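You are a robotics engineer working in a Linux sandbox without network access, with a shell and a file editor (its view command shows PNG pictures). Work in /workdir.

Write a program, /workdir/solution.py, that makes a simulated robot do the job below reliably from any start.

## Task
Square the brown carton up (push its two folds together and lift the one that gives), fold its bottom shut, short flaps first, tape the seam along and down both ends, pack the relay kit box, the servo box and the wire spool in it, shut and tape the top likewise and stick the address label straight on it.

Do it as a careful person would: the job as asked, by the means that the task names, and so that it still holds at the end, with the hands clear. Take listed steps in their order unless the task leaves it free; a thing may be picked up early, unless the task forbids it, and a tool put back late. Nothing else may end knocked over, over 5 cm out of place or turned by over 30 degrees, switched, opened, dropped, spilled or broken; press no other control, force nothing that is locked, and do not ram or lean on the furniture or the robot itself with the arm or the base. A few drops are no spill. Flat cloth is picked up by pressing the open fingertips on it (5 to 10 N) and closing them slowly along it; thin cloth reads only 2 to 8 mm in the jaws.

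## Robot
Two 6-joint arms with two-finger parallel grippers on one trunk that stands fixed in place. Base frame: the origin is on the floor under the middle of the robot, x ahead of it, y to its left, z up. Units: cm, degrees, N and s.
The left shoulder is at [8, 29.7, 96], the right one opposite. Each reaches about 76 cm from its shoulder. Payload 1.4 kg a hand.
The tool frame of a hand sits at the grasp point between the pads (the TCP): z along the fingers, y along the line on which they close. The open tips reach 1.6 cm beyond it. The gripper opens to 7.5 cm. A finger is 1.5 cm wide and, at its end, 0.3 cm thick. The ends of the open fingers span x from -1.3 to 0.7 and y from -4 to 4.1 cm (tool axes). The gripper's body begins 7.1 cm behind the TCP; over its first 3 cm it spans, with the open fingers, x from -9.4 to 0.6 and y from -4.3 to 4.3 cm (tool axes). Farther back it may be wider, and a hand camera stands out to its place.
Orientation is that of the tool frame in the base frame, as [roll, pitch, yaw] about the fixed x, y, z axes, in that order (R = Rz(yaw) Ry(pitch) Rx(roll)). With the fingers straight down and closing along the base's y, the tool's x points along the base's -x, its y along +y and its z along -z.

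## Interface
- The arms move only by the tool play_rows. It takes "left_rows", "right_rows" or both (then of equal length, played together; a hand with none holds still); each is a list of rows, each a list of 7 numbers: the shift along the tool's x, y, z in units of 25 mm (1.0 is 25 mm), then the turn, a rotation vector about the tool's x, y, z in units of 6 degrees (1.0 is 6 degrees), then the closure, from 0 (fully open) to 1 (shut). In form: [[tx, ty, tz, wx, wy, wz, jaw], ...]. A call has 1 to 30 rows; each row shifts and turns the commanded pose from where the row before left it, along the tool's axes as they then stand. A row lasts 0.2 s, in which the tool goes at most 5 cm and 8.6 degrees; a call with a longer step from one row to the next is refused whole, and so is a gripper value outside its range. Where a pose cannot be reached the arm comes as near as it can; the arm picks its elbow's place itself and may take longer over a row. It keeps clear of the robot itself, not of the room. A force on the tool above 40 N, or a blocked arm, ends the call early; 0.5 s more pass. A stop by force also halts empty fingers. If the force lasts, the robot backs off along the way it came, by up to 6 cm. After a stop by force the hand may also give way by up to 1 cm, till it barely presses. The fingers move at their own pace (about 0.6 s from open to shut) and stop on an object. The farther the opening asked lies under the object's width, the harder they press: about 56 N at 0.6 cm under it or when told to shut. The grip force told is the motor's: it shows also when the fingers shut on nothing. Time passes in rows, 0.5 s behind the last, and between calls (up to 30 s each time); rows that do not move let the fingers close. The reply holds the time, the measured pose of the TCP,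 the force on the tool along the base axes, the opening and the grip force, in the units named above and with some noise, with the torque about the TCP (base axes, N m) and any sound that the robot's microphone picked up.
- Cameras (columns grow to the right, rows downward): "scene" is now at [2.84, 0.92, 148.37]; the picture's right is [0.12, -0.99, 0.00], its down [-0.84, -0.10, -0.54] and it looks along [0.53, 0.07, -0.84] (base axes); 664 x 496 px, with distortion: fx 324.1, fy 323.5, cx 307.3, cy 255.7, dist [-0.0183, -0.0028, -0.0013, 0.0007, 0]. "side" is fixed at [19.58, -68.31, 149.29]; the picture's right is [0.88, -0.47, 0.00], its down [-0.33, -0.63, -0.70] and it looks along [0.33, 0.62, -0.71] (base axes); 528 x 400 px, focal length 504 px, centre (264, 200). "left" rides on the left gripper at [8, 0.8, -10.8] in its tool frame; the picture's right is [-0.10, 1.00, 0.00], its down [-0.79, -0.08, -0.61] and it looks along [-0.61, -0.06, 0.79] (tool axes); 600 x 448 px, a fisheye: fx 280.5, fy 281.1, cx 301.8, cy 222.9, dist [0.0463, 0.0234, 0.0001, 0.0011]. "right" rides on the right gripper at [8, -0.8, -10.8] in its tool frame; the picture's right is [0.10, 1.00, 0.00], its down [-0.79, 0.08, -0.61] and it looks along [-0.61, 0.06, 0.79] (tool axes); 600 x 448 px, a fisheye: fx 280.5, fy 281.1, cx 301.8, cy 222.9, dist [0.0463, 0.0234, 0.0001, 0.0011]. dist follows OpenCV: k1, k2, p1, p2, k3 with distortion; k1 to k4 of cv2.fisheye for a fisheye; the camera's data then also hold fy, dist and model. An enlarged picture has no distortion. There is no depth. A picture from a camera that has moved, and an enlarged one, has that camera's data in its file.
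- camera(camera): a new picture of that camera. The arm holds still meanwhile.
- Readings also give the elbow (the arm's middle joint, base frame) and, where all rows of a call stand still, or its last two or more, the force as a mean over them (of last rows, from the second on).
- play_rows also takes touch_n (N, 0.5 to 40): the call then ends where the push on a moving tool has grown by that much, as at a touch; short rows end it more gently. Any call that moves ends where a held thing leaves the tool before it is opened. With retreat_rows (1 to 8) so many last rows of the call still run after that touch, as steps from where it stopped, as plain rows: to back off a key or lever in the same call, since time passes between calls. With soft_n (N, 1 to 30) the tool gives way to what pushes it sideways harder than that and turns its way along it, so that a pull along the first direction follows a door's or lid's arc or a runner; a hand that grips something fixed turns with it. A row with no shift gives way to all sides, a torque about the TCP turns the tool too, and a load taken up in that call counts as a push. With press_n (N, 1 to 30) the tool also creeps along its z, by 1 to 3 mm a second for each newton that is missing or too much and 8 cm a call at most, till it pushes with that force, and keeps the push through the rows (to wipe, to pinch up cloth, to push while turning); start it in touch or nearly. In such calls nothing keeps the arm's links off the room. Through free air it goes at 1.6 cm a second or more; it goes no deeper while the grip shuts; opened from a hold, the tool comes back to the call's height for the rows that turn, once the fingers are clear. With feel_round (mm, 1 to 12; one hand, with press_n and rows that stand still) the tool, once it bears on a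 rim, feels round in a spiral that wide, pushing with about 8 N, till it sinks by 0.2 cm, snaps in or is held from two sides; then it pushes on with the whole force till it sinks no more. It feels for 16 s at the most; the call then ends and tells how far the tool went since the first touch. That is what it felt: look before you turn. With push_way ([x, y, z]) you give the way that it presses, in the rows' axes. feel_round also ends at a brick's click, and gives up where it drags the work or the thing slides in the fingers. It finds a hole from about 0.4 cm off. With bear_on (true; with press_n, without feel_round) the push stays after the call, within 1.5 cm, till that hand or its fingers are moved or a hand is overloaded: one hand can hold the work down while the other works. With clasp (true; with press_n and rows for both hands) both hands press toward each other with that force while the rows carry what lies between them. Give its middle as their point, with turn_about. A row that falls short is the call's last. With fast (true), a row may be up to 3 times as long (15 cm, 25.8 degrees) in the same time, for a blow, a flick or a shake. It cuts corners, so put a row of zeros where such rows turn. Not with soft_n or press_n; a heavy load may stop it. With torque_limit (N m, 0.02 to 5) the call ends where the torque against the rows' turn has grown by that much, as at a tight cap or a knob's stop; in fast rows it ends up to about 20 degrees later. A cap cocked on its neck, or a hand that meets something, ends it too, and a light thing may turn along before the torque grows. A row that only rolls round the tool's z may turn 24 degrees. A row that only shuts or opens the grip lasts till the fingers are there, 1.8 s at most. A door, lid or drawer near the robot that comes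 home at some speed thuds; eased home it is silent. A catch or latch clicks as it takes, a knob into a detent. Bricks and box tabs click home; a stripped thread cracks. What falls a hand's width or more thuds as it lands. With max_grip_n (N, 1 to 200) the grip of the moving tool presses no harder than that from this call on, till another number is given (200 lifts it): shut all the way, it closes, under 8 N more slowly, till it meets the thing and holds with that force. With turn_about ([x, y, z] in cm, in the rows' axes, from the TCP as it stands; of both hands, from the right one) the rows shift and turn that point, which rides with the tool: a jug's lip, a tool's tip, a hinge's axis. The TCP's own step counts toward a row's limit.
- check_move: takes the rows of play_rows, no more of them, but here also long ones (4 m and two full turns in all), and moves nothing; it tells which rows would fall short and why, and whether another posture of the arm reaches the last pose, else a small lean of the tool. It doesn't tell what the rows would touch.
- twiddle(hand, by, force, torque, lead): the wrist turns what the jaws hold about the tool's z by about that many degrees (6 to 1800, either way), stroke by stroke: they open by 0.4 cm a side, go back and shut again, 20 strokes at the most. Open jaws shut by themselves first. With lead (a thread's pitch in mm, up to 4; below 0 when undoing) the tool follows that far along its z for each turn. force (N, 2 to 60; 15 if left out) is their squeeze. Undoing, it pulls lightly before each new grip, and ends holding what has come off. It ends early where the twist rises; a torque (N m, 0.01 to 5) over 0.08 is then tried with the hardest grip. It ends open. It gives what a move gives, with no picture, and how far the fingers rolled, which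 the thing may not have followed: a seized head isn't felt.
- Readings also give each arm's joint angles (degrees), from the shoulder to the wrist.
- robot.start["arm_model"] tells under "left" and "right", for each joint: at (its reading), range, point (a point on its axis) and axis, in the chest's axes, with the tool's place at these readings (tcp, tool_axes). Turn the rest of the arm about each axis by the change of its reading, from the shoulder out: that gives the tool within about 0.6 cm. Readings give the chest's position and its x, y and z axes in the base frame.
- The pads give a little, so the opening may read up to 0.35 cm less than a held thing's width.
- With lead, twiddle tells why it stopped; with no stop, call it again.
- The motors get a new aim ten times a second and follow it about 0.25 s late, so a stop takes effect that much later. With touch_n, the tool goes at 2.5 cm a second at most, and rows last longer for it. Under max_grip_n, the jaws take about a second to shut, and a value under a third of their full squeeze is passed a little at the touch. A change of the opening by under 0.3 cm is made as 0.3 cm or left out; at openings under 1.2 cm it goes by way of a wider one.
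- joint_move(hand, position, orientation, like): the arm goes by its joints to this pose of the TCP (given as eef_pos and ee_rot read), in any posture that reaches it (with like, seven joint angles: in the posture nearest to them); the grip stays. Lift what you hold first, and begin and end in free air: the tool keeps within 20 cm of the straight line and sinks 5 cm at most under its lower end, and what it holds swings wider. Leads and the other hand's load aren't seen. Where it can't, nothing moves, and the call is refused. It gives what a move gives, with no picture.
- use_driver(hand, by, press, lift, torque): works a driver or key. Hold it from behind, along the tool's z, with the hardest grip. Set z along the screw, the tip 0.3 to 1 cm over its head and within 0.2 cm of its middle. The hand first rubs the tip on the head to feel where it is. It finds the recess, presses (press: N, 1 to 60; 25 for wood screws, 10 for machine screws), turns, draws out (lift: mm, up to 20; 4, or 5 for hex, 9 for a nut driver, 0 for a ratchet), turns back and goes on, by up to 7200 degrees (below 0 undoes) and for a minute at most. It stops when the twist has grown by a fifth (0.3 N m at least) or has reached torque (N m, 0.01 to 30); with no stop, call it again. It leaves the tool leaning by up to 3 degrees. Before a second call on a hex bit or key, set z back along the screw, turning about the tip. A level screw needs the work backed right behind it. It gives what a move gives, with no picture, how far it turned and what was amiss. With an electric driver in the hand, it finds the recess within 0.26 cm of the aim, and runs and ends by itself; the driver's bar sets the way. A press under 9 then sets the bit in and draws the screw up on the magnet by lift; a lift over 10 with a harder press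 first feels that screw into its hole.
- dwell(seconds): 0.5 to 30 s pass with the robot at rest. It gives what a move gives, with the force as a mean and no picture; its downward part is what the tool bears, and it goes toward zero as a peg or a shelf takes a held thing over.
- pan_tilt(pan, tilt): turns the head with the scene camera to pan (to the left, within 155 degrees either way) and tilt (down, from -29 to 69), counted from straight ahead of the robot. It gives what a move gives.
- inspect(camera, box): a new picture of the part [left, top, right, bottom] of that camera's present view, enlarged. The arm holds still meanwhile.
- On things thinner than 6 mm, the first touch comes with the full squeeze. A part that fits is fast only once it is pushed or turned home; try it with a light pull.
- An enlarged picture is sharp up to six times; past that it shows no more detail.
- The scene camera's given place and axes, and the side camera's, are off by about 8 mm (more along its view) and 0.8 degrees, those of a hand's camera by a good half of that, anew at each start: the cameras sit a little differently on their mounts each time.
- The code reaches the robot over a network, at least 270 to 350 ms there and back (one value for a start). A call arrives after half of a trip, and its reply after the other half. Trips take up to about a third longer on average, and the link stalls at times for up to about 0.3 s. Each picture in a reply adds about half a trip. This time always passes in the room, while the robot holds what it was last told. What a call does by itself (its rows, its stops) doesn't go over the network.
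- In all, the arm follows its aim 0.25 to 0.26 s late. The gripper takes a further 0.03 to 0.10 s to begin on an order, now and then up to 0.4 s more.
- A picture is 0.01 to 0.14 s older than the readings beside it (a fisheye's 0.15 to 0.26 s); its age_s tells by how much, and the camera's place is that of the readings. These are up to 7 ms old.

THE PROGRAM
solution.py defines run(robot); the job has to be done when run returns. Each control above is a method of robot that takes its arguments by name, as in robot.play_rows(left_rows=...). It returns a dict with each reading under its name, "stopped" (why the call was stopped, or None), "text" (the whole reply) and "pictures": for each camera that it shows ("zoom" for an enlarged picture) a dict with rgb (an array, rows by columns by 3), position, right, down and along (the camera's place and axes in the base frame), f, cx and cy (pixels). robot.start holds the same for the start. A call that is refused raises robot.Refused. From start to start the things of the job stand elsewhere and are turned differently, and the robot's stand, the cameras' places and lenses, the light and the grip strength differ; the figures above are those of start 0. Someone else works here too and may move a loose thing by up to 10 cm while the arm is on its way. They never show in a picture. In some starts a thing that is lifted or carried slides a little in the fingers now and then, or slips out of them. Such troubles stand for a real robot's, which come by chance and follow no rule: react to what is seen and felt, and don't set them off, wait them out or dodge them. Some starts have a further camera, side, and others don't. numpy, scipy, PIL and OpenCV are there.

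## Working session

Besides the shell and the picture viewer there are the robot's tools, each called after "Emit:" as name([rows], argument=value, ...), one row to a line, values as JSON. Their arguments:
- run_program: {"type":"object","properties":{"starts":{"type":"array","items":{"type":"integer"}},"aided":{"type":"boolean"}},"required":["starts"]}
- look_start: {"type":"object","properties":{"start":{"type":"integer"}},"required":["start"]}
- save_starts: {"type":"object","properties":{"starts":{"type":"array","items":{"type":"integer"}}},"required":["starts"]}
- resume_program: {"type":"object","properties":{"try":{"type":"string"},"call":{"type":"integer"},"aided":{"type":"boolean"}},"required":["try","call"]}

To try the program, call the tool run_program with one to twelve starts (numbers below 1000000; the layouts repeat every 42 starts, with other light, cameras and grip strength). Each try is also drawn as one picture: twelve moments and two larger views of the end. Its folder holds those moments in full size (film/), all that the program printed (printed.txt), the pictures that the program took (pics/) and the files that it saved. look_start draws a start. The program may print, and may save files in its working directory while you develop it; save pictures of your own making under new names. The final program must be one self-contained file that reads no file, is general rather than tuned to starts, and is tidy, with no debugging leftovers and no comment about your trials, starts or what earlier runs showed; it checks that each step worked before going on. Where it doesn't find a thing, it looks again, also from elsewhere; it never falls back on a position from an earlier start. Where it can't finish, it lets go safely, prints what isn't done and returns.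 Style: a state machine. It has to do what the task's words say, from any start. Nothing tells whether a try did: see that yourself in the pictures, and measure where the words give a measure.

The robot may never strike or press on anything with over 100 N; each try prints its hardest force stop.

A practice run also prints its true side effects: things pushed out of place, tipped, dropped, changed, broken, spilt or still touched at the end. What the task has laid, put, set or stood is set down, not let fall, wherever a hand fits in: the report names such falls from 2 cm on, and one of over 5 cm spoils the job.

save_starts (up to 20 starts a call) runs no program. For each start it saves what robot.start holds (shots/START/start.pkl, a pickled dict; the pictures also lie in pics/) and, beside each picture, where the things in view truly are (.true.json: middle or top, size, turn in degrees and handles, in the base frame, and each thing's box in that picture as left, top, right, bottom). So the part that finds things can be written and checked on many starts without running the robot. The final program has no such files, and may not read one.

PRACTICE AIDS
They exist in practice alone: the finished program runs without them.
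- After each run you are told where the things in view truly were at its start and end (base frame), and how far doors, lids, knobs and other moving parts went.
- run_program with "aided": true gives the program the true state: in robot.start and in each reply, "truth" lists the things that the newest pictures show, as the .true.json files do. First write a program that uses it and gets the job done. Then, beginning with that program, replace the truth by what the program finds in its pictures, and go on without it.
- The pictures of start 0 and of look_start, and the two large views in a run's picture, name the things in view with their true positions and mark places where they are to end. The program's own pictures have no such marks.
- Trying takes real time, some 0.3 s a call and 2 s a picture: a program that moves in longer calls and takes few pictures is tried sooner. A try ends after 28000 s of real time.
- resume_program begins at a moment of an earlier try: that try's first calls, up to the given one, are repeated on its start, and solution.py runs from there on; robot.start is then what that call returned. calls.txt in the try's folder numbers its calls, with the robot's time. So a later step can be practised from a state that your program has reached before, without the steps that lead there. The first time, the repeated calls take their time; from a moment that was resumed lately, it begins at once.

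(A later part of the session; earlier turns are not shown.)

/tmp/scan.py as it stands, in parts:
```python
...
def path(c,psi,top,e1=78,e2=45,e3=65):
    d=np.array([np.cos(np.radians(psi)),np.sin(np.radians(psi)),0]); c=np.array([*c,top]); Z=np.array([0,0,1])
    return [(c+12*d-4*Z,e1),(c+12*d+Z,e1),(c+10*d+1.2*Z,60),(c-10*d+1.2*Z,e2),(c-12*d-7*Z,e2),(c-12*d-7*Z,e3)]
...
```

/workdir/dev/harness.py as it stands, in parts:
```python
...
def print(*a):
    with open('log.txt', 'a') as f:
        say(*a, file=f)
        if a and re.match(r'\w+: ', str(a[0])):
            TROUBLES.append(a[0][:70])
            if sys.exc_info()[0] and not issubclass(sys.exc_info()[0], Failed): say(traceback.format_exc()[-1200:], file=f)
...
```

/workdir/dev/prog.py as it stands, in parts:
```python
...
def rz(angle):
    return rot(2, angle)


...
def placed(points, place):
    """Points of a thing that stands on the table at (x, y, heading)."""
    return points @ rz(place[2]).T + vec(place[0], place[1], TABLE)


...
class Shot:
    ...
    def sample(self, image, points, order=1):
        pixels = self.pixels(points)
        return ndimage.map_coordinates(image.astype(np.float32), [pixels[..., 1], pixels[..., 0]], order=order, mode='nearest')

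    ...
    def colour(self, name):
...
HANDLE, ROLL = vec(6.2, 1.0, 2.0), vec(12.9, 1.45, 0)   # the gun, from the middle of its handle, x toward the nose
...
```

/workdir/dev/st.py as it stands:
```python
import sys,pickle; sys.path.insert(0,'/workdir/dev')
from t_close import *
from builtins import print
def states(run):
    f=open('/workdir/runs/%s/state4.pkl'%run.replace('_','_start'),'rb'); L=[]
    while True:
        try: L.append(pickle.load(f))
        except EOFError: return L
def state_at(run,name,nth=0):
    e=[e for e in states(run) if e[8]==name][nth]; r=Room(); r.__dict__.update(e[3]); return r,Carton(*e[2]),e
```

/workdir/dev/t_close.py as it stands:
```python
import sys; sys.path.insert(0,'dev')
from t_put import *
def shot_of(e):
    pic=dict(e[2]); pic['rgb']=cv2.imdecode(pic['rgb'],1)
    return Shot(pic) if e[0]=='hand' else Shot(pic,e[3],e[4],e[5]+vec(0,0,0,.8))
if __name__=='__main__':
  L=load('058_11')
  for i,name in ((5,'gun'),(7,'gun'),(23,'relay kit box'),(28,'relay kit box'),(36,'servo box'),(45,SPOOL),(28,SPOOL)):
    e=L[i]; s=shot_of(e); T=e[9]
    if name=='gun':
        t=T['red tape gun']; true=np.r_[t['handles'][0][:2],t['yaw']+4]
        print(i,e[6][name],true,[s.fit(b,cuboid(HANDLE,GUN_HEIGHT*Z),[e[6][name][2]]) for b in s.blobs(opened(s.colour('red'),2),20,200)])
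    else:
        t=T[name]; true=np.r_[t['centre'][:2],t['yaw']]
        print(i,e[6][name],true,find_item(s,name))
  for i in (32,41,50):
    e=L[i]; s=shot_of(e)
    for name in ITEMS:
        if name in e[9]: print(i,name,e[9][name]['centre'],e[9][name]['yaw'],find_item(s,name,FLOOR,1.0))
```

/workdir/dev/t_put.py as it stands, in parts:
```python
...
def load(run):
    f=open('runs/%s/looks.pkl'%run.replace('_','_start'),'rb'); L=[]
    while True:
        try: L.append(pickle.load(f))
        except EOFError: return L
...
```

View /workdir/view/m.png

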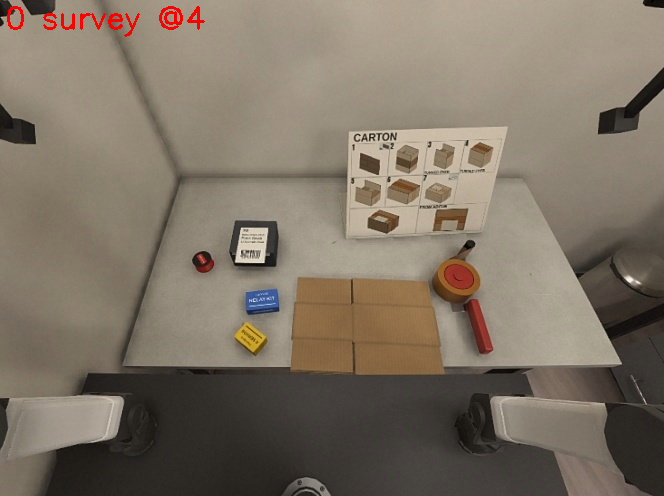

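```bash
cd /workdir; cat src/h_tools.py
```

```text
# ---------------------------------------------------------------- planning the work with the gun, the goods and the label

Grip = namedtuple('Grip', 'at R')                       # the tool's pose in the axes of the thing that it holds
WORK_GRIP = Grip(vec(2.9, 0, -0.2), pointing(180, 110))
ROLLER, GUN_MIDDLE, GUN_WEIGHT = vec(23.2, -4.57, 0), vec(12.1, 0.7, 0), 4.2
GUN_BALLS = np.array([(x, 0, 0, 2) for x in (-4.5, -1.5)] + [(12.9 + 3 * cos(a), 1.45 + 3 * sin(a), 0, 2.9) for a in range(0, 360, 60)]
                     + [(19.4, -2.4, 0, 2.6), (23.2, -4.6, 1.5, 1.3), (23.2, -4.6, -1.5, 1.3)])
FAR_WALL, FIRST_STRETCH, NEAR_WALL, CUTTING = 92, 78, 27, 56        # how steeply the gun points down
TAPE_DOWN = 5.5                                         # how far the roller runs down each end
GUN_COURSE = [(15.5, 5, FAR_WALL), (15.5, -TAPE_DOWN, FAR_WALL), (12, -TAPE_DOWN, FAR_WALL), (12, 1.2, FAR_WALL),
              (3, 1.2, FIRST_STRETCH), (-2, 1.2, 52), (-7, 1.2, NEAR_WALL), (-12.5, 1.2, NEAR_WALL),
              (-12, -TAPE_DOWN - 0.5, NEAR_WALL), (-12, -TAPE_DOWN - 0.5, CUTTING), (-16, -1, CUTTING), (-16, 6, CUTTING)]
SLOTS = {'relay kit box': vec(5.5, 4.2), 'servo box': vec(1.2, -4.3), SPOOL: vec(-2.9, 4.1)}
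LET_GO, GRASP_X = 0.9, 3.0
LABEL_BITE, LABEL_SIDE = 1.7, 2.6
LABEL_BALLS = np.array([(x, y, z, 2.5) for x in (-2, 2) for y, z in ((0, 4), (-1, 7), (-3, 10))])
LAYING = [(-1.8, 10, 22), (-1.8, 6, 22), (-3, 4, 24), (-3.7, 2, 26), (-3.95, 0.3, 28), (-3.95, 0.9, 28), (-8, 1.5, 28), (-14, 7, 28)]
PINNING = [(4, 5)] * 4 + [(4, 4), (4, 0.3), (4, 0.3), (1, 0.3)]


def in_tool(grip, points):
    """Points or balls of a held thing in the tool's axes."""
    return np.concatenate([(points[..., :3] - grip.at) @ grip.R, points[..., 3:]], -1)


def gun_grasp(place, grip, lift=0.0):
    return placed(grip.at + (GUN_HEIGHT + lift) * Z, place), rz(place[2]) @ grip.R


def backed(pose, distance):
    return pose[0] - distance * pose[1][..., 2], pose[1]


def laden(pose, grip, share=1.0):
    """The pose to command while the right hand bears a share of the gun's weight."""
    return pressing(RIGHT, pose, share * GUN_WEIGHT * Z, in_tool(grip, GUN_MIDDLE))


def one_course(hand, poses, cost=0.0, opening=0.0, load=()):
    return Courses(hand, np.array([[p for p, _ in poses]]), np.array([[R for _, R in poses]]), cost, opening, load)


def plan_gun_grasp(room, carton, place, grip):
    grasp = gun_grasp(place, grip)
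    poses = [backed(grasp, 7), grasp, gun_grasp(place, grip, 7)]
    return one_course(RIGHT, poses, opening=6).clear(room.boxes('gun') + [carton.hull()], part=BEYOND_FINGERS).best()


def plan_gun_move(room, carton, place, goal):
    """The right hand takes the lying gun, with its camera toward the tail, and lays it down elsewhere."""
    goal = vec(*goal[:2], place[2] + wrap(goal[2] - place[2]))
    boxes, plans = room.boxes('gun') + [carton.hull()], []
    for pitch in (90, 80, 70, 60, 50):
        grip = Grip(vec(2.6, 0, -0.3), pointing(0, pitch))
        carried = [gun_grasp(place + share * (goal - place), grip, 3) for share in np.linspace(0, 1, 5)]
        ends = gun_grasp(place, grip), gun_grasp(goal, grip)
        course = one_course(RIGHT, [backed(ends[0], 7), ends[0], *carried, ends[1], backed(ends[1], 7)],
                            (90 - pitch) / 80, 6, in_tool(grip, GUN_BALLS))
        plan = course.clear(boxes[1:], slice(1, -1)).best()
        plans.append(plan and plan._replace(goal=grip))
    return top(plans)


def plan_gun_parking(room, carton):
    """Where the gun is to lie so that the hand can take it the way it is used, and how it gets there."""
    place = room.places['gun']
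    roll = placed(ROLL, place)[:2]
    x, y, angle = grid((0, -5, -10, -15), (0, 5, -5, -10), np.r_[20:111:10, -20:-111:-10])
    goals = [np.r_[roll + (x[k], y[k]) - (rz(place[2] + angle[k]) @ ROLL)[:2], place[2] + angle[k]]
             for k in np.argsort(np.hypot(x, y) * 8 + np.abs(angle) + 40 * (angle < 0))]

    def plan(goal):
        grasp = room.on_table(placed(ROLL, goal)) > 5 and plan_gun_grasp(room, carton, goal, WORK_GRIP)
        return weakest(grasp, lambda: plan_gun_move(room, carton, place, goal))

    return first_good(goals, plan, 1.5, 200)[0]


def gun_pose(carton, x, y, z, steepness):
    """The tool's pose with the gun's roller at a point counted from the middle of the carton's top."""
    R = carton.R @ ry(steepness) @ rx(90) @ WORK_GRIP.R
    return carton.on_top(x, y, z) - R @ in_tool(WORK_GRIP, ROLLER), R


def plan_tape(room, carton):
    """The gun's course over the seam; the left hand first straddles the seam, then holds the carton at its side."""
    shut, boxes = carton.folded(WALLS, 90), room.boxes('gun')
    gun = one_course(RIGHT, [gun_pose(shut, x, 0, z, e) for x, z, e in GUN_COURSE], 0, 2.2, in_tool(WORK_GRIP, GUN_BALLS))
    gun = gun.clear(boxes).best()
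    if not gun:
        return None
    x, yaw, pitch = grid((-6.3, -7), range(15, 46, 5), range(25, 61, 5))
    R = (shut.R @ pointing(-yaw, pitch))[:, None]
    tips = shut.on_top(0, 0) + x[:, None, None] * shut.R[:, 0] + vec(7, 3, 0.3)[:, None] * Z
    straddle = Courses(LEFT, tips - R @ TIP, R, yaw / 150 + np.abs(pitch - 35) / 100, 7.5)
    straddle.clear(carton.folded(LONG, 50).panels([4, 6]), [0], BEYOND_FINGERS, slack=0.5)
    x, yaw, pitch, roll = grid((-6, -3, 0), range(40, 91, 10), range(20, 51, 5), range(-60, 1, 20))
    R = (shut.R @ pointing(-yaw, pitch, roll))[:, None]
    tips = shut.on_top(0, 6) + x[:, None, None] * shut.R[:, 0] + vec(3, 0.3)[:, None] * Z
    aside = Courses(LEFT, tips - R @ TIP, R, np.abs(pitch - 35) / 100)
    holds = []
    for courses, others in ((straddle, gun.balls[:5]), (aside, gun.balls[4:])):
        plans = courses.clear(boxes + [shut.hull()], part=BEYOND_FINGERS).ranked(40)
        apart = [ball_gap(plan.balls[-1], others).min() for plan in plans]
        holds.append(top(plan._replace(score=min(plan.score, room)) for plan, room in zip(plans, apart) if room > 0))
    if all(holds):
        return Plan(min(gun.score, *[hold.score for hold in holds]), {LEFT: holds[0].poses[LEFT] + holds[1].poses[LEFT], **gun.poses})


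def item_balls(name):
    half = ITEMS[name][1]
    if name == SPOOL:
        return np.array([(1.1 * cos(a), 1.1 * sin(a), 0, 1.6) for a in range(0, 360, 60)])
    return np.c_[CUBE[::2] * (half - half[2]) * vec(1, 1, 0), [half[2]] * 4]


def packed_boxes(carton):
    return [Box(carton.at(*place, FLOOR - DEPTH / 2 + ITEMS[name][1][2]), ITEMS[name][1], carton.R)
            for name, place in carton.contents.items()]


def item_grip(name, lean, spin=0, off=0.0):
    return Grip(rz(spin) @ vec(-off, 0, ITEMS[name][1][2] - 0.3), rz(spin) @ ry(lean) @ DOWN)


def grip_width(name, grip):
    return 2 * np.abs(grip.R[:, 1]) @ ITEMS[name][1]


def plan_pick(room, carton, name, hand, grip, place=None, tilts=(0, -10, 10)):
    """From above a thing down to it and up again; a hand that is a little tilted rights the thing as it grips."""
    place = room.places[name] if place is None else place
    yaw, tilt = grid(range(0, 360, 15) if name == SPOOL else place[2] + vec(0, 180), tilts)
    R = (rz(yaw) @ grip.R @ rx(tilt))[:, None]
    p = placed((ITEMS[name][1][2] + vec(0, 0, 5)[:, None]) * Z, place) + (rz(yaw) @ grip.at)[:, None] - vec(5, 0, 0)[:, None] * R[..., 2]
    boxes = room.boxes(name) + (carton.panels() if carton else [])
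    courses = Courses(hand, p, R, np.abs(tilt) / 15, 7.5)
    return courses.clear(boxes[1:], weight=1.5).clear(boxes[:1], part=BEYOND_FINGERS).best()


def slots_for(carton, name):
    """The places on the floor that are kept for a thing; the first thing packed settles which way round they lie."""
    first = next(iter(ITEMS))
    if name == first:
        return SLOTS[name] * np.array([(1, 1), (-1, 1)])
    slot = SLOTS[name] * np.where(carton.contents[first] < 0, -1, 1)
    return slot * np.array([(1, 1), (1 if name == SPOOL else -1, 1)])


def plan_put(room, carton, name, hand, grip):
    """From above the carton down to a slot on its floor.

    The hand leans back, so that its camera passes the flaps, and tilts off the wall, which its finger may nudge."""
    half = ITEMS[name][1]
    which, tilt, nod, drop, ahead = (a[:, None] for a in grid((0, 1), (14, 21, 28), (0, 7, 14), (0, 0.5), (-0.8, 0, 0.8)))
    x, y = np.moveaxis(slots_for(carton, name)[which.astype(int)], -1, 0)
    turned = carton.R @ rx(np.sign(y) * tilt) @ rz(90 + 90 * np.sign(x)) @ ry(nod)
    low = vec(DEPTH + FLAP + 2, 15, 12, 9, 5, FLOOR) + drop * vec(0, 0, 0, 0, 0, 1) - DEPTH / 2
    local = np.stack([x + np.sign(x) * ahead * vec(1, 1, 1, 0.6, 0, 0), y - np.sign(y) * vec(1.9, 1.9, 1.9, 1.9, 1.1, 0.6),
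                      low + np.abs(turned[..., 2, :]) @ half], -1)
    cost = nod / 60 + drop / 4 + np.abs(tilt - 18) / 40 + np.abs(ahead) / 20
    courses = Courses(hand, carton.centre + local @ carton.R.T + turned @ grip.at, turned @ grip.R,
                      cost[:, 0], 2 * half[1] + LET_GO, in_tool(grip, item_balls(name)))
    sides, ends = carton.panels([0, 2, 4, 6], 6), carton.panels([1, 3, 5, 7], 6)
    courses.clear(sides + ends, slice(4)).clear(ends, slice(4, 6), slack=0.5)
    courses.clear(sides, slice(4, 6), BEYOND_FINGERS).clear(sides, slice(4, 6), slack=1.2)
    return courses.clear(packed_boxes(carton), [5], weight=2, slack=0.2).clear(room.boxes(name)[1:]).best(1.5)


def packing_picks(room, carton, name, hand):
    """The picks whose grips may do for packing; their goals are those grips."""
    grips = [item_grip(name, lean, 0, GRASP_X - abs(SLOTS[name][0])) for lean in (20, 15, 10, 5, 0)]
    picks = [top([plan_pick(room, carton, name, hand, grip)], grip) for grip in grips]
    return [pick for pick in picks if pick and pick.score > 0.6]


def plan_item(room, carton, name, hand):
    """The pick whose grip suits the putting down best."""
    return top(weakest(pick, lambda: plan_put(room, carton, name, hand, pick.goal)) for pick in packing_picks(room, carton, name, hand))


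def plan_shift(room, carton, name, packer):
    """Takes a thing by any grip to a spot where it lies better for packing; the goal is that grip and that spot."""
    grips = [item_grip(name, lean, spin) for lean in range(-50, 31, 10) for spin in ((0, 90) if name == 'servo box' else (0,))]
    picks = [top([plan_pick(room, carton, name, hand, grip)], grip) for hand in HANDS for grip in grips]
    picks = sorted(filter(None, picks), key=lambda pick: grip_width(name, pick.goal) / 2 - pick.score - pick.goal.R[2, 0])[:4]
    radius, bearing, yaw = grid(range(26, 46, 4), range(-100, 101, 8), (90, 60, 120, 30, 150, 0))
    spots = np.c_[shoulder_base(packer)[:2] + radius[:, None] * rz(bearing)[:, :2, 0], bearing + yaw]
    balls = np.c_[spots[:, :2], TABLE + 2 + 0 * yaw, 5 + 0 * yaw]
    free = np.minimum(gap(balls[:, None], room.boxes(name)[1:] + [carton.hull(), PLATE]), room.on_table(balls[:, :3]) - 4)
    cost = np.abs(radius - 35) / 4 + np.abs(yaw - 90) / 40 - np.minimum(free, 6)
    cost += np.linalg.norm(spots[:, :2] - room.places[name][:2], axis=1) / 10

    def plan(spot):
        again = plan_pick(room, carton, name, packer, item_grip(name, 10), spot, [0])
        return again and top(top([weakest(pick, lambda: again, lambda: plan_pick(room, carton, name, *pick.poses, pick.goal, spot, [0]))],
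                                 (pick.goal, spot)) for pick in picks)

    return picks and first_good([spots[k] for k in np.argsort(cost) if free[k] > 0.5], plan, min(1.2, picks[0].score), 150)[1]


def plan_peel(room, carton, roll):
    """The left hand takes the label by its free end and lifts it off the feeder."""
    place, pitch = room.places['label'], vec(22, 27, 32, 17)
    R = pointing(place[2], pitch, roll)[:, None]
    way = np.array([(-5.5, 0, 1.5), (-2.7, 0, 0), (0, 0, 0), (-1, 0, 1), (-4, 0, 4), (-7, 0, 9)])
    tips = placed(way + vec(LABEL_BITE - LABEL[0], 0, FEED_HEIGHT - 0.2), place)
    courses = Courses(LEFT, tips - R @ TIP, R, np.abs(pitch - 22) / 30, 5)
    return courses.clear(room.boxes() + [carton.hull()], part=BEYOND_FINGERS).best()


def plan_stick(room, carton, roll):
    """The left hand lays the label along the carton's top, where the right fingertip pins it."""
    boxes, plans = room.boxes() + [carton.hull()], []
    yaw, pitch = grid(range(-30, 121, 15), range(35, 81, 15))
    R = pointing(yaw, pitch)[:, None]
    for y in (LABEL_SIDE, -LABEL_SIDE):
        lay = one_course(LEFT, [tip_at(carton.on_top(x, y, z), carton.R @ pointing(0, slope, roll)) for x, z, slope in LAYING], 0, 1.2)
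        tips = np.array([carton.on_top(x, y, z) for x, z in PINNING])
        pin = Courses(RIGHT, tips - R @ TIP, R, (80 - pitch) / 200)
        plans.append(best_pair(*[courses.clear(boxes, part=BEYOND_FINGERS) for courses in (lay, pin)], 12))
    return top(plans)


def plan_label(room, carton):
    """The peeling whose grip suits the sticking best; the goal is the hand's roll."""
    return top(top([weakest(plan_peel(room, carton, roll), lambda: plan_stick(room, carton, roll))], roll) for roll in (90, -90))
```

```bash
cd /workdir; cat tools/ed.py; cat src/f_calibrate.py src/e_fit.py; cat dev/t_put.py | head -20; cat dev/mock_extra.py
```

```text
def sub(f,a,b):
    f='/workdir/src/'+f+'.py'; s=open(f).read(); assert s.count(a)==1,(f,a[:60],s.count(a)); open(f,'w').write(s.replace(a,b))
def between(f,a,b,new):
    """replace from the start of a up to the start of b (None: end of file)"""
    f='/workdir/src/'+f+'.py'; s=open(f).read(); assert s.count(a)==1,(f,a[:60],s.count(a)); i=s.index(a); j=s.index(b,i+1) if b else len(s); open(f,'w').write(s[:i]+new+s[j:])
def matches(first, second, usable):
    """Pixel pairs of the same features in two pictures from nearly one place."""
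    u, v = np.meshgrid(np.arange(0, first.width, 1.0), np.arange(0, first.height, 1.0))
    source = second.pixels(first.origin + 85 * first.rays(np.stack([u, v], -1))).astype(np.float32)
    inside = ((source > 2) & (source < (second.width - 3, second.height - 3))).all(-1)
    images = [first.light.astype(np.float32), cv2.remap(second.light.astype(np.float32), source, None, cv2.INTER_CUBIC)]
    a, b = (np.clip(128 + 200 * (image - cv2.GaussianBlur(image, (0, 0), 6)), 0, 255).astype(np.uint8) for image in images)
    start = cv2.goodFeaturesToTrack(a, 400, 0.01, 5, mask=cv2.erode((inside & usable).astype(np.uint8), disc(9)), blockSize=5)
    if start is None:
        return np.zeros((0, 2)), np.zeros((0, 2))
    end, found, _ = cv2.calcOpticalFlowPyrLK(a, b, start, None, winSize=(13, 13), maxLevel=2)
    back, found_back, _ = cv2.calcOpticalFlowPyrLK(b, a, end, None, winSize=(13, 13), maxLevel=2)
    good = (found & found_back)[:, 0].astype(bool) & (np.abs(back - start).max((1, 2)) < 0.2)
    return start[good, 0].astype(float), second.pixels(first.origin + 85 * first.rays(end[good, 0].astype(float)))


def find_mount(shots, usable):
    """How the head camera sits on its mount, from pictures at several pans and tilts.

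    Every feature fixes the direction in which it shifts; those that lie on the table also fix by how much."""
    pairs = [(other, *matches(shots[0], other, usable)) for other in shots[1:]]

    def misfit(mount):
        first, parts = shots[0].mounted(mount), []
        for other, here, there in pairs:
            rays = first.rays(here)
            on_table = first.origin + rays * (TABLE + 1 - first.origin[2]) / np.minimum(rays[:, 2:], -0.1)
            expected = other.mounted(mount).pixels(on_table)
            way = unit(other.pixels(on_table + rays) - expected)
            off = there - expected
            parts += [off[:, 0] * way[:, 1] - off[:, 1] * way[:, 0], 0.5 * (off * way).sum(-1)]
        return np.concatenate(parts + [0.2 * mount])

    mount = np.zeros(6)
    for spread in (1.5, 0.3):
        mount = optimize.least_squares(misfit, mount, loss='cauchy', f_scale=spread).x
    return mount


# ---------------------------------------------------------------- seeing how the carton stands

RIM = np.array([(a, 0, b) if k else (b, 0, a) for k in (0, 1) for b in (-1, 1) for a in np.linspace(-0.88, 0.88, 7)])
RIM_WAYS = np.repeat([Z, X], len(RIM) // 2, 0)


class CartonFit:
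    """Rates how well a carton explains a picture, by the card within its outline and the contrast along its edges."""

    def __init__(self, shot, near):
        self.shot = shot
        self.scale = scale = shot.scale(near)
        self.shrink = min(1.0, 4 / scale)
        vote = np.where(shot.colour('card') | shot.colour('tape'), 1.0, -1.0) * shot.free
        self.vote = cv2.resize(vote, None, fx=self.shrink, fy=self.shrink, interpolation=cv2.INTER_AREA)
        self.cell = 1 / (self.shrink * scale) ** 2
        slopes = np.array([np.gradient(cv2.GaussianBlur(image, (0, 0), 0.05 * scale))[::-1]
                           for image in (shot.light, shot.red - shot.blue)]) * scale
        across = np.linalg.norm(np.einsum('dk,cdvu->kcvu', DIRECTIONS[:, :24:3], slopes), axis=1)
        across = across / (across + 0.5)
        self.contrast = np.array([cv2.GaussianBlur((across[k] - 0.5 * across[k - 4] - 0.1) * shot.free, (0, 0), 0.15 * scale)
                                  for k in range(8)])

    def outline(self, carton):
        mask = np.zeros(self.vote.shape, np.uint8)
        pixels = np.clip((self.shot.pixels(carton.points) + 0.5) * self.shrink - 0.5, -2000, 2000)
        for corners in np.round(16 * pixels).astype(np.int32):
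            cv2.fillConvexPoly(mask, cv2.convexHull(corners), 1, shift=4)
        return mask

    def area_score(self, carton):
        return self.cell * self.vote[self.outline(carton) > 0].sum()

    def edges(self, carton):
        """The contrast at the points of the panels' rims that are in sight, and the length that each point stands for.

        Rims that fall together in the picture share their length."""
        turned = np.swapaxes(carton.axes, 1, 2)
        points = (carton.middles[:, None] + (RIM * carton.half[:, None]) @ turned).reshape(-1, 3)
        ways, lengths = (RIM_WAYS @ turned).reshape(-1, 3), (carton.half @ RIM_WAYS.T).ravel() / 3.5
        local = (points - carton.middles[:, None]) @ carton.axes
        eye = (self.shot.origin - carton.middles[:, None]) @ carton.axes
        share = local[..., 1] / (local[..., 1] - eye[..., 1] + 1e-9)
        through = np.abs(local + share[..., None] * (eye - local))[..., ::2] < carton.half[:, None, ::2]
        seen = ~((share > 0.003) & (share < 1) & through.all(-1)).any(0) & self.shot.shows(points)
        pixels = self.shot.pixels(points[seen])
        ways = (self.shot.pixels(points[seen] + ways[seen]) - pixels) @ (1, 1j) / self.scale + 1e-9
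        lengths, ways, spots = lengths[seen] * np.abs(ways), ways / np.abs(ways), pixels @ (1, 1j) / self.scale
        apart = (spots - spots[:, None]) / ways[:, None]
        common = np.clip((lengths + lengths[:, None]) / 2 - np.abs(apart.real), 0, np.minimum(lengths, lengths[:, None]))
        common *= np.maximum(1 - (apart.imag / 0.7) ** 2, 0) * np.maximum(1 - 10 * (ways / ways[:, None]).imag ** 2, 0)
        normal = np.round(np.angle(ways) / np.pi * 8 + 4) % 8
        return ndimage.map_coordinates(self.contrast, [normal, pixels[:, 1], pixels[:, 0]], order=1), lengths ** 2 / common.sum(1)

    def score(self, carton):
        contrast, lengths = self.edges(carton)
        return self.area_score(carton) + 1.5 * contrast @ lengths

    def centred(self, carton):
        """The carton, slid to where its outline covers the most card."""
        mask = self.outline(carton)
        left, top, width, height = cv2.boundingRect(mask)
        if min(width, height) < 4:
            return carton
        reach = int(14 / np.sqrt(self.cell))
        vote = np.pad(self.vote, reach).astype(np.float32)[top:top + height + 2 * reach, left:left + width + 2 * reach]
        by = cv2.minMaxLoc(cv2.matchTemplate(vote, mask[top:top + height, left:left + width].astype(np.float32), cv2.TM_CCORR))[3]
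        pixel = self.shot.pixels(carton.centre) + (np.array(by) - reach) / self.shrink
        return carton.but(place=np.r_[self.shot.ground(pixel, carton.centre[2]), carton.place[2]])

    def refined(self, carton, steps, flaps=(), rigid=False):
        """Climbs to the best fit, by steps of the given sizes (cm); only the named flaps may move."""
        moves = np.eye(12)[:4] * vec(1, 1, 5, 7, *[0] * 8)
        if carton.tilt == 0:
            moves = np.vstack([moves, moves[2] - 0.7 * moves[3]])
        else:
            moves = np.vstack([moves, moves[3] + np.r_[-0.9 * sin(carton.corner) * carton.R[:2, 0], np.zeros(10)]])
        moves = np.vstack([moves[:3] if rigid or carton.corner < 5 else moves, 10 * np.eye(12)[[4 + k for k in flaps]]])
        state, best = np.r_[carton.place, carton.corner, carton.flaps], self.score(carton)
        for step in steps:
            for _ in range(12):
                before = best
                for move in np.vstack([moves, -moves]):
                    new = state + step * move
                    trial = carton.but(place=new[:3], corner=max(new[3], 2), flaps=new[4:])
                    score = self.score(trial)
                    if score > best:
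                        state, best, carton = new, score, trial
                if best < before + 0.05:
                    break
        return carton

    def best(self, guess, flaps=(), rigid=False):
        """The fit that a guess leads to, with the named flaps free to stand at any of the angles given for them."""
        starts = [guess] + [self.centred(guess.but(place=guess.place + a * Z)) for a in (-25, -12, 0, 12, 25)]
        carton = self.refined(max(starts, key=self.area_score), (1.5, 0.6), (), rigid)
        for _ in range(2):
            for k in flaps:
                carton = max((carton.folded([k], a) for a in flaps[k]), key=self.score)
            carton = self.refined(carton, (0.8, 0.3, 0.12), flaps, rigid)
        return carton

    def doubt(self, carton):
        """The share of a band along the outline that shows card on the wrong side of it."""
        mask, band = self.outline(carton), disc(1.5 / np.sqrt(self.cell))
        inner, outer = (mask > 0) & (cv2.erode(mask, band) == 0), (mask == 0) & (cv2.dilate(mask, band) > 0)
        wrong = np.maximum(-self.vote[inner], 0).sum() + 0.5 * np.maximum(self.vote[outer], 0).sum()
        return (wrong + 20) / (np.abs(self.vote[inner | outer]).sum() + 20)


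def find_inside(shot, carton, name):
    """Where a thing's colour shows within the carton, in the carton's axes."""
    colour, half = ITEMS[name]
    local = np.stack(grid(np.arange(-10, 10.1, 0.5), np.arange(-7, 7.1, 0.5), [FLOOR + 2 * half[2] - DEPTH / 2]), -1)
    seen = local[shot.sample(shot.colour(colour), carton.centre + local @ carton.R.T, 0) > 0]
    return seen[:, :2].mean(0) if len(seen) > 12 else None


def taped_share(shot, carton):
    """The share of the seam that is covered with tape."""
    points = np.array([[carton.on_top(x, y) for y in (-1.2, -0.6, 0, 0.6, 1.2)] for x in np.arange(-9.5, 9.6, 0.5)])
    return np.mean(shot.sample(shot.colour('tape'), points).mean(1) > 0.5)


def find_stuck_label(shot, carton):
    """The label's place (x, y, heading) on the carton's top, in the carton's axes."""
    level = carton.on_top(0, 0)[2]
    radius = 0.45 * shot.scale(carton.centre)
    paper = shot.outline([carton.hull()]) & (shot.red - shot.blue < 0.22) & (shot.light > -0.3)
    fits = [shot.fit(blob, cuboid(LABEL, (level - TABLE) * Z), range(0, 180, 15))
            for blob in shot.blobs(opened(closed(paper, radius), 2 * radius), 60, 120, level)]
    place = best_of(fits, 0.5)
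    return None if place is None else np.r_[(place - carton.place)[:2] @ carton.R[:2, :2], wrap(place[2] - carton.place[2], 180)]


def find_carton(shot, like):
    """The two likeliest ways in which a carton, with its flaps as they were, stands in a wide picture."""
    fit, guesses = CartonFit(shot, like.centre), []
    stances = [(tilt, like.corner) for tilt in {0, 90, like.tilt}] if like.corner > 30 else []
    if like.flaps.max() < 30:
        stances += [(90, 2), (90, 55), (0, 60)]
    for blob in shot.blobs(opened(shot.colour('card') | shot.colour('tape'), 2), 220, 3000)[:3]:
        middle = shot.ground((blob.min(0) + blob.max(0)) / 2, TABLE + 6)
        guesses += [fit.centred(like.but(place=np.r_[middle, like.place[2] + a], tilt=tilt, corner=corner))
                    for tilt, corner in stances for a in range(-90, 90, 15)]
    guesses = [fit.refined(guess, (1.5, 0.6)) for guess in sorted(guesses, key=fit.area_score)[-6:]]
    return sorted(guesses, key=fit.score)[:-3:-1]


import sys,pickle; sys.path.insert(0,'dev')
from prog import *
exec(open('dev/harness.py').read())
def load(run):
    f=open('runs/%s/looks.pkl'%run.replace('_','_start'),'rb'); L=[]
    while True:
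        try: L.append(pickle.load(f))
        except EOFError: return L
if __name__=='__main__':
  L=load(sys.argv[1])
  for i,e in enumerate(L):
    if e[1]!='put' or e[0]=='scene': continue
    c=Carton(*e[8]); t=true_carton(e[9],c,True) or c; h='left'
    loc=lambda p,c=t:(np.array(p)-c.at(0,0,-DEPTH/2))@c.R
    p,R=e[7][h]; a,Ra=e[10]['aim'][h]
    print(i,e[0],'carton',t.place-c.place,t.flaps[:4].round(),'aim',loc(a),'meas',loc(p),'z',R[:,2]@t.R*57,'err',rotvec(R@Ra.T)@t.R,'open',e[10]['opening'][h],
          [(n[:3],loc(e[9][n]['centre']),e[9][n].get('tilt',0)) for n in ITEMS if n in e[9] and np.abs(loc(e[9][n]['centre']))[:2].max()<10])
M.print=print
M.taped_share=lambda *a:1; M.find_roller=lambda *a:None; M.find_stuck_label=lambda *a:np.zeros(3)
M.find_inside=lambda shot,c,name: M.slots_for(c,name)[0]
M.Stroke.go=M._go0; M.Stroke.sight=M._sight0
class MockJob(MockJob):
    def look(s,*g,**k): s.carton=g[0] if g else s.carton; s.robot.t+=1.5
    def still_there(s): pass
    def find(s,n): s.raise_arms()
    def close_look(s,*a): return np.zeros(3)
    def check_hold(s,h): pass
    def take_up(s,hand,name,grip,poses,width): s.robot.w=width; M.Job.take_up(s,hand,name,grip,poses,width); s.robot.w=.3
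    def __init__(s,r):
        M.Job.__init__(s,r); s.eyes.close_up=s.eyes.from_hand=lambda *a:None
_rep=Robot.rep
def rep(s,stopped=None):
    r=_rep(s,stopped)
    for h in M.HANDS: r[h+'_grip_width']=max(getattr(s,'w',.3),r[h+'_grip_width'])
    return r
Robot.rep=rep
M.LOG=lambda *a:None
```

```bash
cd /workdir; cat > /tmp/t.py <<'E'
import sys; sys.path.insert(0,'dev')
from st import *
import glob
for run in ['063_%d'%n for n in (1,2,3,5,6,10,13,15,18)]+['061_%d'%n for n in (0,4,8,12)]:
    L=load(run); r,c,e=state_at(run,'square_up'); e3=list(L[3]); e3[3]=e[5][0]; s=shot_of(e3)
    roll=placed(ROLL,r.places['gun']); d=np.arange(8,70,1.); ax=rz(r.edge[2])
    pts=np.array([[roll-k*ax[:,1]+j*ax[:,0] for j in (-3,0,3)] for k in d])
    t=s.sample(s.colour('table'),pts,0).mean(1)>.5
    last=d[np.argmax(~t&(d>12))]
    print(run,'roll',roll[:2],'right edge at',roll[1]-last,'dist',last,'wall',r.places['wall'][1])
E
python3 /tmp/t.py
```

```text
063_1 roll [ 56.4 -41. ] right edge at -76.01640599841144 dist 35.0 wall 42.76183033792151
063_2 roll [ 62.4 -42.7] right edge at -76.73865156308472 dist 34.0 wall 42.53621485300315
063_3 roll [ 58.  -40.6] right edge at -77.60096088082435 dist 37.0 wall 42.98133565872697
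063_5 roll [ 56.1 -49. ] right edge at -76.95968014675623 dist 28.0 wall 43.130765031719214
063_6 roll [ 48.3 -43.1] right edge at -76.07121215717848 dist 33.0 wall 42.87996863351489
063_10 roll [ 47.6 -41.7] right edge at -71.65226560655915 dist 30.0 wall 48.20693359968171
063_13 roll [ 45.  -43.9] right edge at -75.93922999286023 dist 32.0 wall 42.937201718978734
063_15 roll [ 44.8 -42.1] right edge at -71.1492809371272 dist 29.0 wall 48.470506408623194
063_18 roll [ 42.5 -39.1] right edge at -76.1394223269809 dist 37.0 wall 42.99764777105588
061_0 roll [ 55.8 -42.5] right edge at -71.48843902542009 dist 29.0 wall 43.01757044909473
061_4 roll [ 46.2 -35.5] right edge at -66.45322602146716 dist 31.0 wall 48.65180443458684
061_8 roll [ 62.9 -38.6] right edge at -76.58187364431537 dist 38.0 wall 42.96192872776689
061_12 roll [ 56.3 -47.1] right edge at -76.09824166111218 dist 29.0 wall 42.881708546978366
```

```bash
cd /workdir; for s in 12 4; do echo "== $s"; cut -c1-110 runs/061_start$s/tape.txt | head -75; done
```

```text
== 12
@153 go 15.5 5.0 e92 [0. 0.] sd0.0 m[15.1 -0.   4.8]
@161 go 15.0 -5.5 e92 [0. 0.] sd0.1 m[14.5 -0.2 -5.8]
@162 go 14.0 -5.5 e92 [0. 0.] sd0.1 m[13.7  0.  -5.8]
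@163 go 12.0 -5.5 e92 [-7.  0.] sd0.1 m[10.4 -0.2 -5.6]
@164 go 10.4 -1.0 e92 [-7.  0.] sd0.1 m[ 9.7  0.2 -1.3]  rip
@165 go 9.7 -0.6 e92 [-4.4  0. ] sd-0.0 m[ 9.9  0.2 -0.7]
@166 go 9.7 -0.2 e92 [-3.8  0. ] sd-0.1 m[10.1  0.3 -0.4]  rip
@167 go 9.7 0.2 e92 [-3.2  0. ] sd-0.2 m[10.2  0.3  0.2]
@168 go 9.7 0.6 e92 [-2.6  0. ] sd-0.3 m[10.5  0.2  0.5]
@169 go 9.7 1.0 e92 [-2.5  0. ] sd-0.3 m[10.4  0.2  0.9]
@170 go 9.7 1.4 e92 [-2.5  0. ] sd-0.4 m[10.1  0.1  1.3]
@171 go 9.7 1.8 e92 [-2.5  0. ] sd-0.4 m[8.6 0.  2. ]
@172 go 9.7 2.2 e92 [-2.5  0. ] sd-0.1 m[ 7.1 -0.7  2.4]
@173 go 7.1 2.4 e90 [ 0. -7.] sd0.2 m[ 5.6 -0.9  1.8]  snap, rip
@174 go 7.0 1.8 e86 [ 0. -8.] sd0.2 m[ 5.3 -0.   1.7]
@176 go 5.0 1.7 e82 [ 0. -8.] sd0.8 m[4.6 1.  1.7]
@177 go 3.0 1.7 e78 [ 0. -8.] sd0.6 m[3.5 1.3 1.7]
@181 go 1.0 1.7 e67 [ 0. -8.] sd0.6 m[1.2 0.8 1.5]  rip
@182 go -1.0 1.5 e57 [ 0. -8.] sd0.8 m[-0.7  0.2  1.1]  rip
@183 go -3.0 1.1 e47 [ 0. -8.] sd1.1 m[-2.4 -0.2  0.6]  rip
@184 go -5.0 0.6 e37 [ 0. -8.] sd1.4 m[-4.4  0.   0.2]  rip
@185 go -7.0 0.2 e27 [ 0. -8.] sd1.4 m[-6.7  0.7 -0.2]  rip, rip
@186 go -8.0 -0.2 e27 [ 0. -8.] sd1.4 m[-7.5  0.7 -0.4]
@187 go -8.5 -0.2 e27 [ 0. -8.] sd1.3 m[-8.   0.9 -0.3]  rip
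@188 go -9.0 -0.2 e27 [ 0. -8.] sd1.2 m[-8.7  1.1 -0.3]
@189 go -9.5 -0.2 e27 [ 0. -8.] sd1.1 m[-9.3  1.1 -0.3]
@190 go -10.0 -0.2 e27 [ 0. -7.] sd1.0 m[-9.9  1.1 -0.4]  rip
@191 go -10.5 -0.2 e27 [ 0. -7.] sd0.9 m[-10.3   1.   -0.4]
@192 go -11.0 -0.2 e27 [ 0. -7.] sd0.7 m[-11.    1.1  -0.4]
@193 go -11.5 -0.2 e27 [ 0. -7.] sd0.6 m[-11.7   1.   -0.4]  rip
@194 go -12.0 -0.2 e27 [ 0. -7.] sd0.6 m[-12.1   0.9  -0.4]
@195 go -12.5 -0.2 e27 [ 0. -7.] sd0.5 m[-12.8   1.   -0.5]
@196 go -13.0 -0.2 e27 [ 0. -7.] sd0.3 m[-15.    1.4  -2.3]
@197 go -15.2 -2.8 e27 [0. 0.] sd0.3 m[-15.9   0.6  -3.5]
@198 go -14.4 -3.0 e27 [7. 0.] sd0.7 m[-13.4  -0.6  -2.9]  rip
@199 go -13.4 -7.4 e27 [7. 0.] sd1.0 m[-12.7  -0.2  -7.2]  rip
@200 go -13.4 -7.4 e40 [5. 0.] sd0.9 m[-13.2   1.   -7.2]
@201 go -13.4 -7.4 e48 [5. 0.] sd0.8 m[-13.3   1.1  -7.3]
@202 go -13.4 -7.4 e56 [5. 0.] sd0.4 m[-13.7   2.1  -6.4]  snap
@203 go -16.0 -1.0 e56 [0. 0.] sd0.3 m[-16.8   1.1  -0.7]
@204 go -16.0 6.0 e56 [0. 0.] sd0.2 m[-16.7   0.9   6.2]
@446 go 15.5 5.0 e92 [0. 0.] sd0.0 m[15.2 -0.1  4.6]
@454 go 15.0 -5.5 e92 [0. 0.] sd0.1 m[14.4 -0.1 -5.4]
@455 go 14.0 -5.5 e92 [0. 0.] sd0.0 m[13.5  0.1 -5.9]
@456 go 12.0 -5.5 e92 [-7.  0.] sd0.0 m[10.3  0.  -5.9]
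@457 go 10.3 -1.0 e92 [-7.  0.] sd-0.1 m[ 9.8  0.4 -1.5]  rip
@458 go 9.8 -0.6 e92 [-4.4  0. ] sd-0.3 m[10.   0.4 -0.9]  rip
@459 go 9.8 -0.2 e92 [-3.8  0. ] sd-0.4 m[10.   0.3 -0.5]
@460 go 9.8 0.2 e92 [-3.2  0. ] sd-0.5 m[10.1  0.3 -0.1]
@461 go 9.8 0.6 e92 [-2.6  0. ] sd-0.5 m[10.1  0.1  0.4]
@462 go 9.8 1.0 e92 [-2.5  0. ] sd-0.5 m[9.9 0.  0.9]
@463 go 9.8 1.4 e92 [-2.5  0. ] sd-0.5 m[ 9.7 -0.   1.3]
@464 go 9.8 1.8 e92 [-2.5  0. ] sd-0.4 m[ 7.8 -0.4  1.7]
@465 go 7.8 1.7 e90 [ 0. -7.] sd-0.2 m[ 6.2 -0.6  1.4]
@466 go 7.0 1.4 e86 [ 0. -8.] sd-0.2 m[5.7 0.  1.3]  rip
@468 go 5.0 1.3 e82 [ 0. -8.] sd1.1 m[4.7 1.6 1.3]  rip
@469 go 3.0 1.3 e78 [ 0. -8.] sd1.0 m[3.4 1.7 1.4]
@473 go 1.0 1.4 e67 [ 0. -8.] sd1.0 m[1.2 1.2 1.2]  rip
@474 go -1.0 1.2 e57 [ 0. -8.] sd1.3 m[-0.8  0.8  0.8]  rip
@475 go -3.0 0.8 e47 [ 0. -8.] sd1.5 m[-2.7  0.5  0.4]  rip
@476 go -5.0 0.4 e37 [ 0. -8.] sd1.8 m[-4.5  0.5 -0.1]  rip
@477 go -7.0 -0.1 e27 [ 0. -8.] sd2.0 m[-6.3  0.8 -0.5]  rip, rip
@478 go -8.0 -0.5 e27 [ 0. -8.] sd2.1 m[-7.4  1.3 -0.6]
@479 go -8.5 -0.5 e27 [ 0. -8.] sd2.0 m[-8.1  1.5 -0.6]  rip
@480 go -9.0 -0.5 e27 [ 0. -8.] sd1.9 m[-8.6  1.7 -0.6]
@481 go -9.5 -0.5 e27 [ 0. -8.] sd1.8 m[-9.4  1.7 -0.6]
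@482 go -10.0 -0.5 e27 [ 0. -7.] sd1.7 m[-10.    1.7  -0.6]  rip
@483 go -10.5 -0.5 e27 [ 0. -7.] sd1.5 m[-10.5   1.7  -0.6]
@484 go -11.0 -0.5 e27 [ 0. -7.] sd1.4 m[-11.1   1.7  -0.6]
@485 go -11.5 -0.5 e27 [ 0. -7.] sd1.4 m[-11.6   1.6  -0.6]  rip
@486 go -12.0 -0.5 e27 [ 0. -7.] sd1.3 m[-12.3   1.6  -0.6]
@487 go -12.5 -0.5 e27 [ 0. -7.] sd1.3 m[-12.6   1.5  -0.6]
@488 go -13.0 -0.5 e27 [ 0. -7.] sd1.2 m[-13.3   1.5  -0.7]
@489 go -13.5 -0.5 e27 [ 0. -7.] sd0.9 m[-15.8   2.1  -3. ]
@490 go -15.7 -3.1 e27 [0. 0.] sd1.0 m[-16.4   1.3  -3.9]
== 4
@163 go 15.5 5.0 e92 [0. 0.] sd0.1 m[15.1 -0.2  5.2]
@171 go 15.0 -5.5 e92 [0. 0.] sd0.9 m[14.5  0.3 -5.5]
@172 go 14.0 -5.5 e92 [0. 0.] sd0.9 m[13.7  0.7 -5.6]
@173 go 12.0 -5.5 e92 [-7.  0.] sd0.9 m[11.1  0.7 -5.5]
@174 go 11.1 -1.0 e92 [-7.  0.] sd0.9 m[10.5  0.9 -1.3]  rip
@175 go 10.5 -0.6 e92 [-4.4  0. ] sd0.7 m[10.6  1.  -0.6]  rip
@176 go 10.5 -0.2 e92 [-3.8  0. ] sd0.6 m[10.9  1.  -0.4]
@177 go 10.5 0.2 e92 [-3.2  0. ] sd0.5 m[11.1  1.1  0.3]
@178 go 10.5 0.6 e92 [-2.6  0. ] sd0.4 m[10.5  1.1  0.9]
@179 go 10.5 1.0 e92 [-2.5  0. ] sd0.3 m[10.1  0.8  1.2]
@180 go 10.5 1.4 e92 [-2.5  0. ] sd0.6 m[ 8.  -0.1  1.5]
@181 go 8.0 1.5 e90 [ 0. -7.] sd0.9 m[ 6.9 -0.1  1.1]  rip
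@182 go 7.0 1.1 e86 [ 0. -8.] sd0.9 m[6.2 0.6 1. ]  rip
@184 go 5.0 1.0 e82 [ 0. -8.] sd0.8 m[5.4 1.  0.9]
@185 go 3.0 0.9 e78 [ 0. -8.] sd0.7 m[3.4 0.8 0.8]  rip
@189 go 1.0 0.8 e67 [ 0. -8.] sd0.8 m[1.6 0.6 0.7]  rip
@190 go -1.0 0.7 e57 [ 0. -8.] sd0.9 m[-0.3  0.3  0.6]  rip
@191 go -3.0 0.6 e47 [ 0. -8.] sd1.2 m[-2.1  0.   0.5]  rip
@192 go -5.0 0.5 e37 [ 0. -8.] sd1.4 m[-4.   0.2  0.4]  rip, rip
@193 go -7.0 0.4 e27 [ 0. -8.] sd1.3 m[-6.3  0.7  0.3]  rip
@194 go -8.0 0.3 e27 [ 0. -8.] sd1.2 m[-7.5  1.2  0.3]  rip
@195 go -8.5 0.3 e27 [ 0. -8.] sd1.0 m[-8.4  1.3  0.4]
@196 go -9.0 0.3 e27 [ 0. -8.] sd0.8 m[-8.9  1.2  0.4]
@197 go -9.5 0.3 e27 [ 0. -8.] sd0.6 m[-9.4  1.1  0.4]  rip
@198 go -10.0 0.3 e27 [ 0. -7.] sd0.5 m[-10.    1.    0.4]
@199 go -10.5 0.3 e27 [ 0. -7.] sd0.5 m[-10.4   0.9   0.4]
@200 go -11.0 0.3 e27 [ 0. -7.] sd0.2 m[-13.    1.5  -1.7]
@201 go -12.8 -2.3 e27 [0. 0.] sd0.3 m[-13.1   0.3  -2.7]
@202 go -12.0 -2.5 e27 [7. 0.] sd0.6 m[-11.4  -0.2  -2.4]  rip
@203 go -11.4 -6.9 e27 [7. 0.] sd0.8 m[-11.2   0.2  -7. ]  rip
@204 go -11.4 -6.9 e40 [5. 0.] sd0.8 m[-10.9   0.7  -6.6]
@205 go -11.4 -6.9 e48 [5. 0.] sd0.7 m[-11.1   0.9  -6.6]  snap
@206 go -16.0 -1.0 e56 [0. 0.] sd0.6 m[-15.9   1.2  -0.7]
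@207 go -16.0 6.0 e56 [0. 0.] sd0.4 m[-16.1   1.1   6.4]
@489 go 15.5 5.0 e92 [0. 0.] sd0.3 m[14.8 -0.9  4.8]
@497 go 15.0 -5.5 e92 [0. 0.] sd0.7 m[14.3 -1.1 -5.7]
@498 go 14.0 -5.5 e92 [0. 0.] sd0.9 m[13.3 -0.7 -6.2]
@499 go 12.0 -5.5 e92 [-7.  0.] sd1.0 m[11.1 -0.4 -6.2]
@500 go 11.1 -1.0 e92 [-7.  0.] sd1.0 m[11.   0.1 -1.9]
@501 go 15.0 -5.5 e92 [0. 0.] sd1.1 m[13.8 -0.3 -6. ]
@502 go 14.0 -5.5 e92 [0. 0.] sd1.1 m[13.2 -0.  -6. ]
@503 go 12.0 -5.5 e92 [-10.   0.] sd1.2 m[10.6 -0.2 -6.3]
@504 go 10.6 -1.0 e92 [-10.   0.] sd1.3 m[ 8.5 -0.3 -1.9]
@527 go 15.5 5.0 e92 [0. 0.] sd0.3 m[15.  -1.   4.4]
@535 go 15.0 -5.5 e92 [0. 0.] sd2.8 m[14.3  1.  -5.9]
@536 go 14.0 -5.5 e92 [0. 0.] sd2.9 m[13.4  1.6 -6.1]
@537 go 12.0 -5.5 e92 [-7.  0.] sd3.0 m[11.1  1.7 -6.1]  rip
@538 go 11.1 -1.0 e92 [-7.  0.] sd2.9 m[10.9  2.3 -1.6]  rip, snap, rip
@539 go 10.9 -0.6 e92 [-4.4  0. ] sd2.8 m[11.1  2.3 -1.1]  rip
@540 go 10.9 -0.2 e92 [-3.8  0. ] sd2.8 m[11.1  2.3 -0.7]
@541 go 10.9 0.2 e92 [-3.2  0. ] sd2.7 m[11.2  2.2 -0.3]
@542 go 10.9 0.6 e92 [-2.6  0. ] sd2.7 m[11.2  2.2  0.2]
@543 go 10.9 1.0 e92 [-2.5  0. ] sd2.6 m[11.2  2.2  0.6]
@544 go 10.9 1.4 e92 [-2.5  0. ] sd2.5 m[10.7  2.4  1.3]
@545 go 10.9 1.8 e92 [-2.5  0. ] sd2.4 m[10.4  2.3  1.6]
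@546 go 10.9 2.2 e92 [-2.5  0. ] sd2.4 m[9.8 2.  2. ]
@547 go 10.9 2.6 e92 [-2.5  0. ] sd2.7 m[8.6 1.4 2.3]
@548 go 8.6 2.3 e90 [ 0. -7.] sd2.9 m[7.4 1.5 1.7]  rip
@549 go 7.0 1.7 e86 [ 0. -8.] sd2.8 m[6.4 2.5 1.6]  rip
@551 go 5.0 1.6 e82 [ 0. -8.] sd1.8 m[5.2 1.9 1.5]
@552 go 3.0 1.5 e78 [ 0. -8.] sd1.7 m[3.4 1.5 1.5]  rip
@556 go 1.0 1.5 e67 [ 0. -8.] sd1.8 m[1.5 1.  1.3]  rip
@557 go -1.0 1.3 e57 [ 0. -8.] sd2.1 m[0.1 0.5 1.1]  rip
@558 go -3.0 1.1 e47 [ 0. -8.] sd2.5 m[-1.8  0.3  0.8]  rip
@559 go -5.0 0.8 e37 [ 0. -8.] sd2.6 m[-4.   0.9  0.6]  rip
@560 go -7.0 0.6 e27 [ 0. -8.] sd2.6 m[-6.5  1.4  0.4]  rip
@561 go -8.0 0.4 e27 [ 0. -8.] sd2.5 m[-7.9  1.8  0.5]  rip
@562 go -8.5 0.4 e27 [ 0. -8.] sd2.3 m[-8.5  1.8  0.4]  rip
@563 go -9.0 0.4 e27 [ 0. -8.] sd2.2 m[-9.   1.7  0.4]
@564 go -9.5 0.4 e27 [ 0. -8.] sd2.1 m[-9.5  1.6  0.5]
@565 go -10.0 0.4 e27 [ 0. -7.] sd2.1 m[-9.9  1.4  0.5]
@566 go -10.5 0.4 e27 [ 0. -7.] sd2.0 m[-10.4   1.4   0.5]  rip
@567 go -11.0 0.4 e27 [ 0. -7.] sd2.0 m[-10.9   1.4   0.5]
@568 go -11.5 0.4 e27 [ 0. -7.] sd2.0 m[-11.6   1.4   0.5]
@569 go -12.0 0.4 e27 [ 0. -7.] sd1.7 m[-15.4   2.3  -2.8]
```

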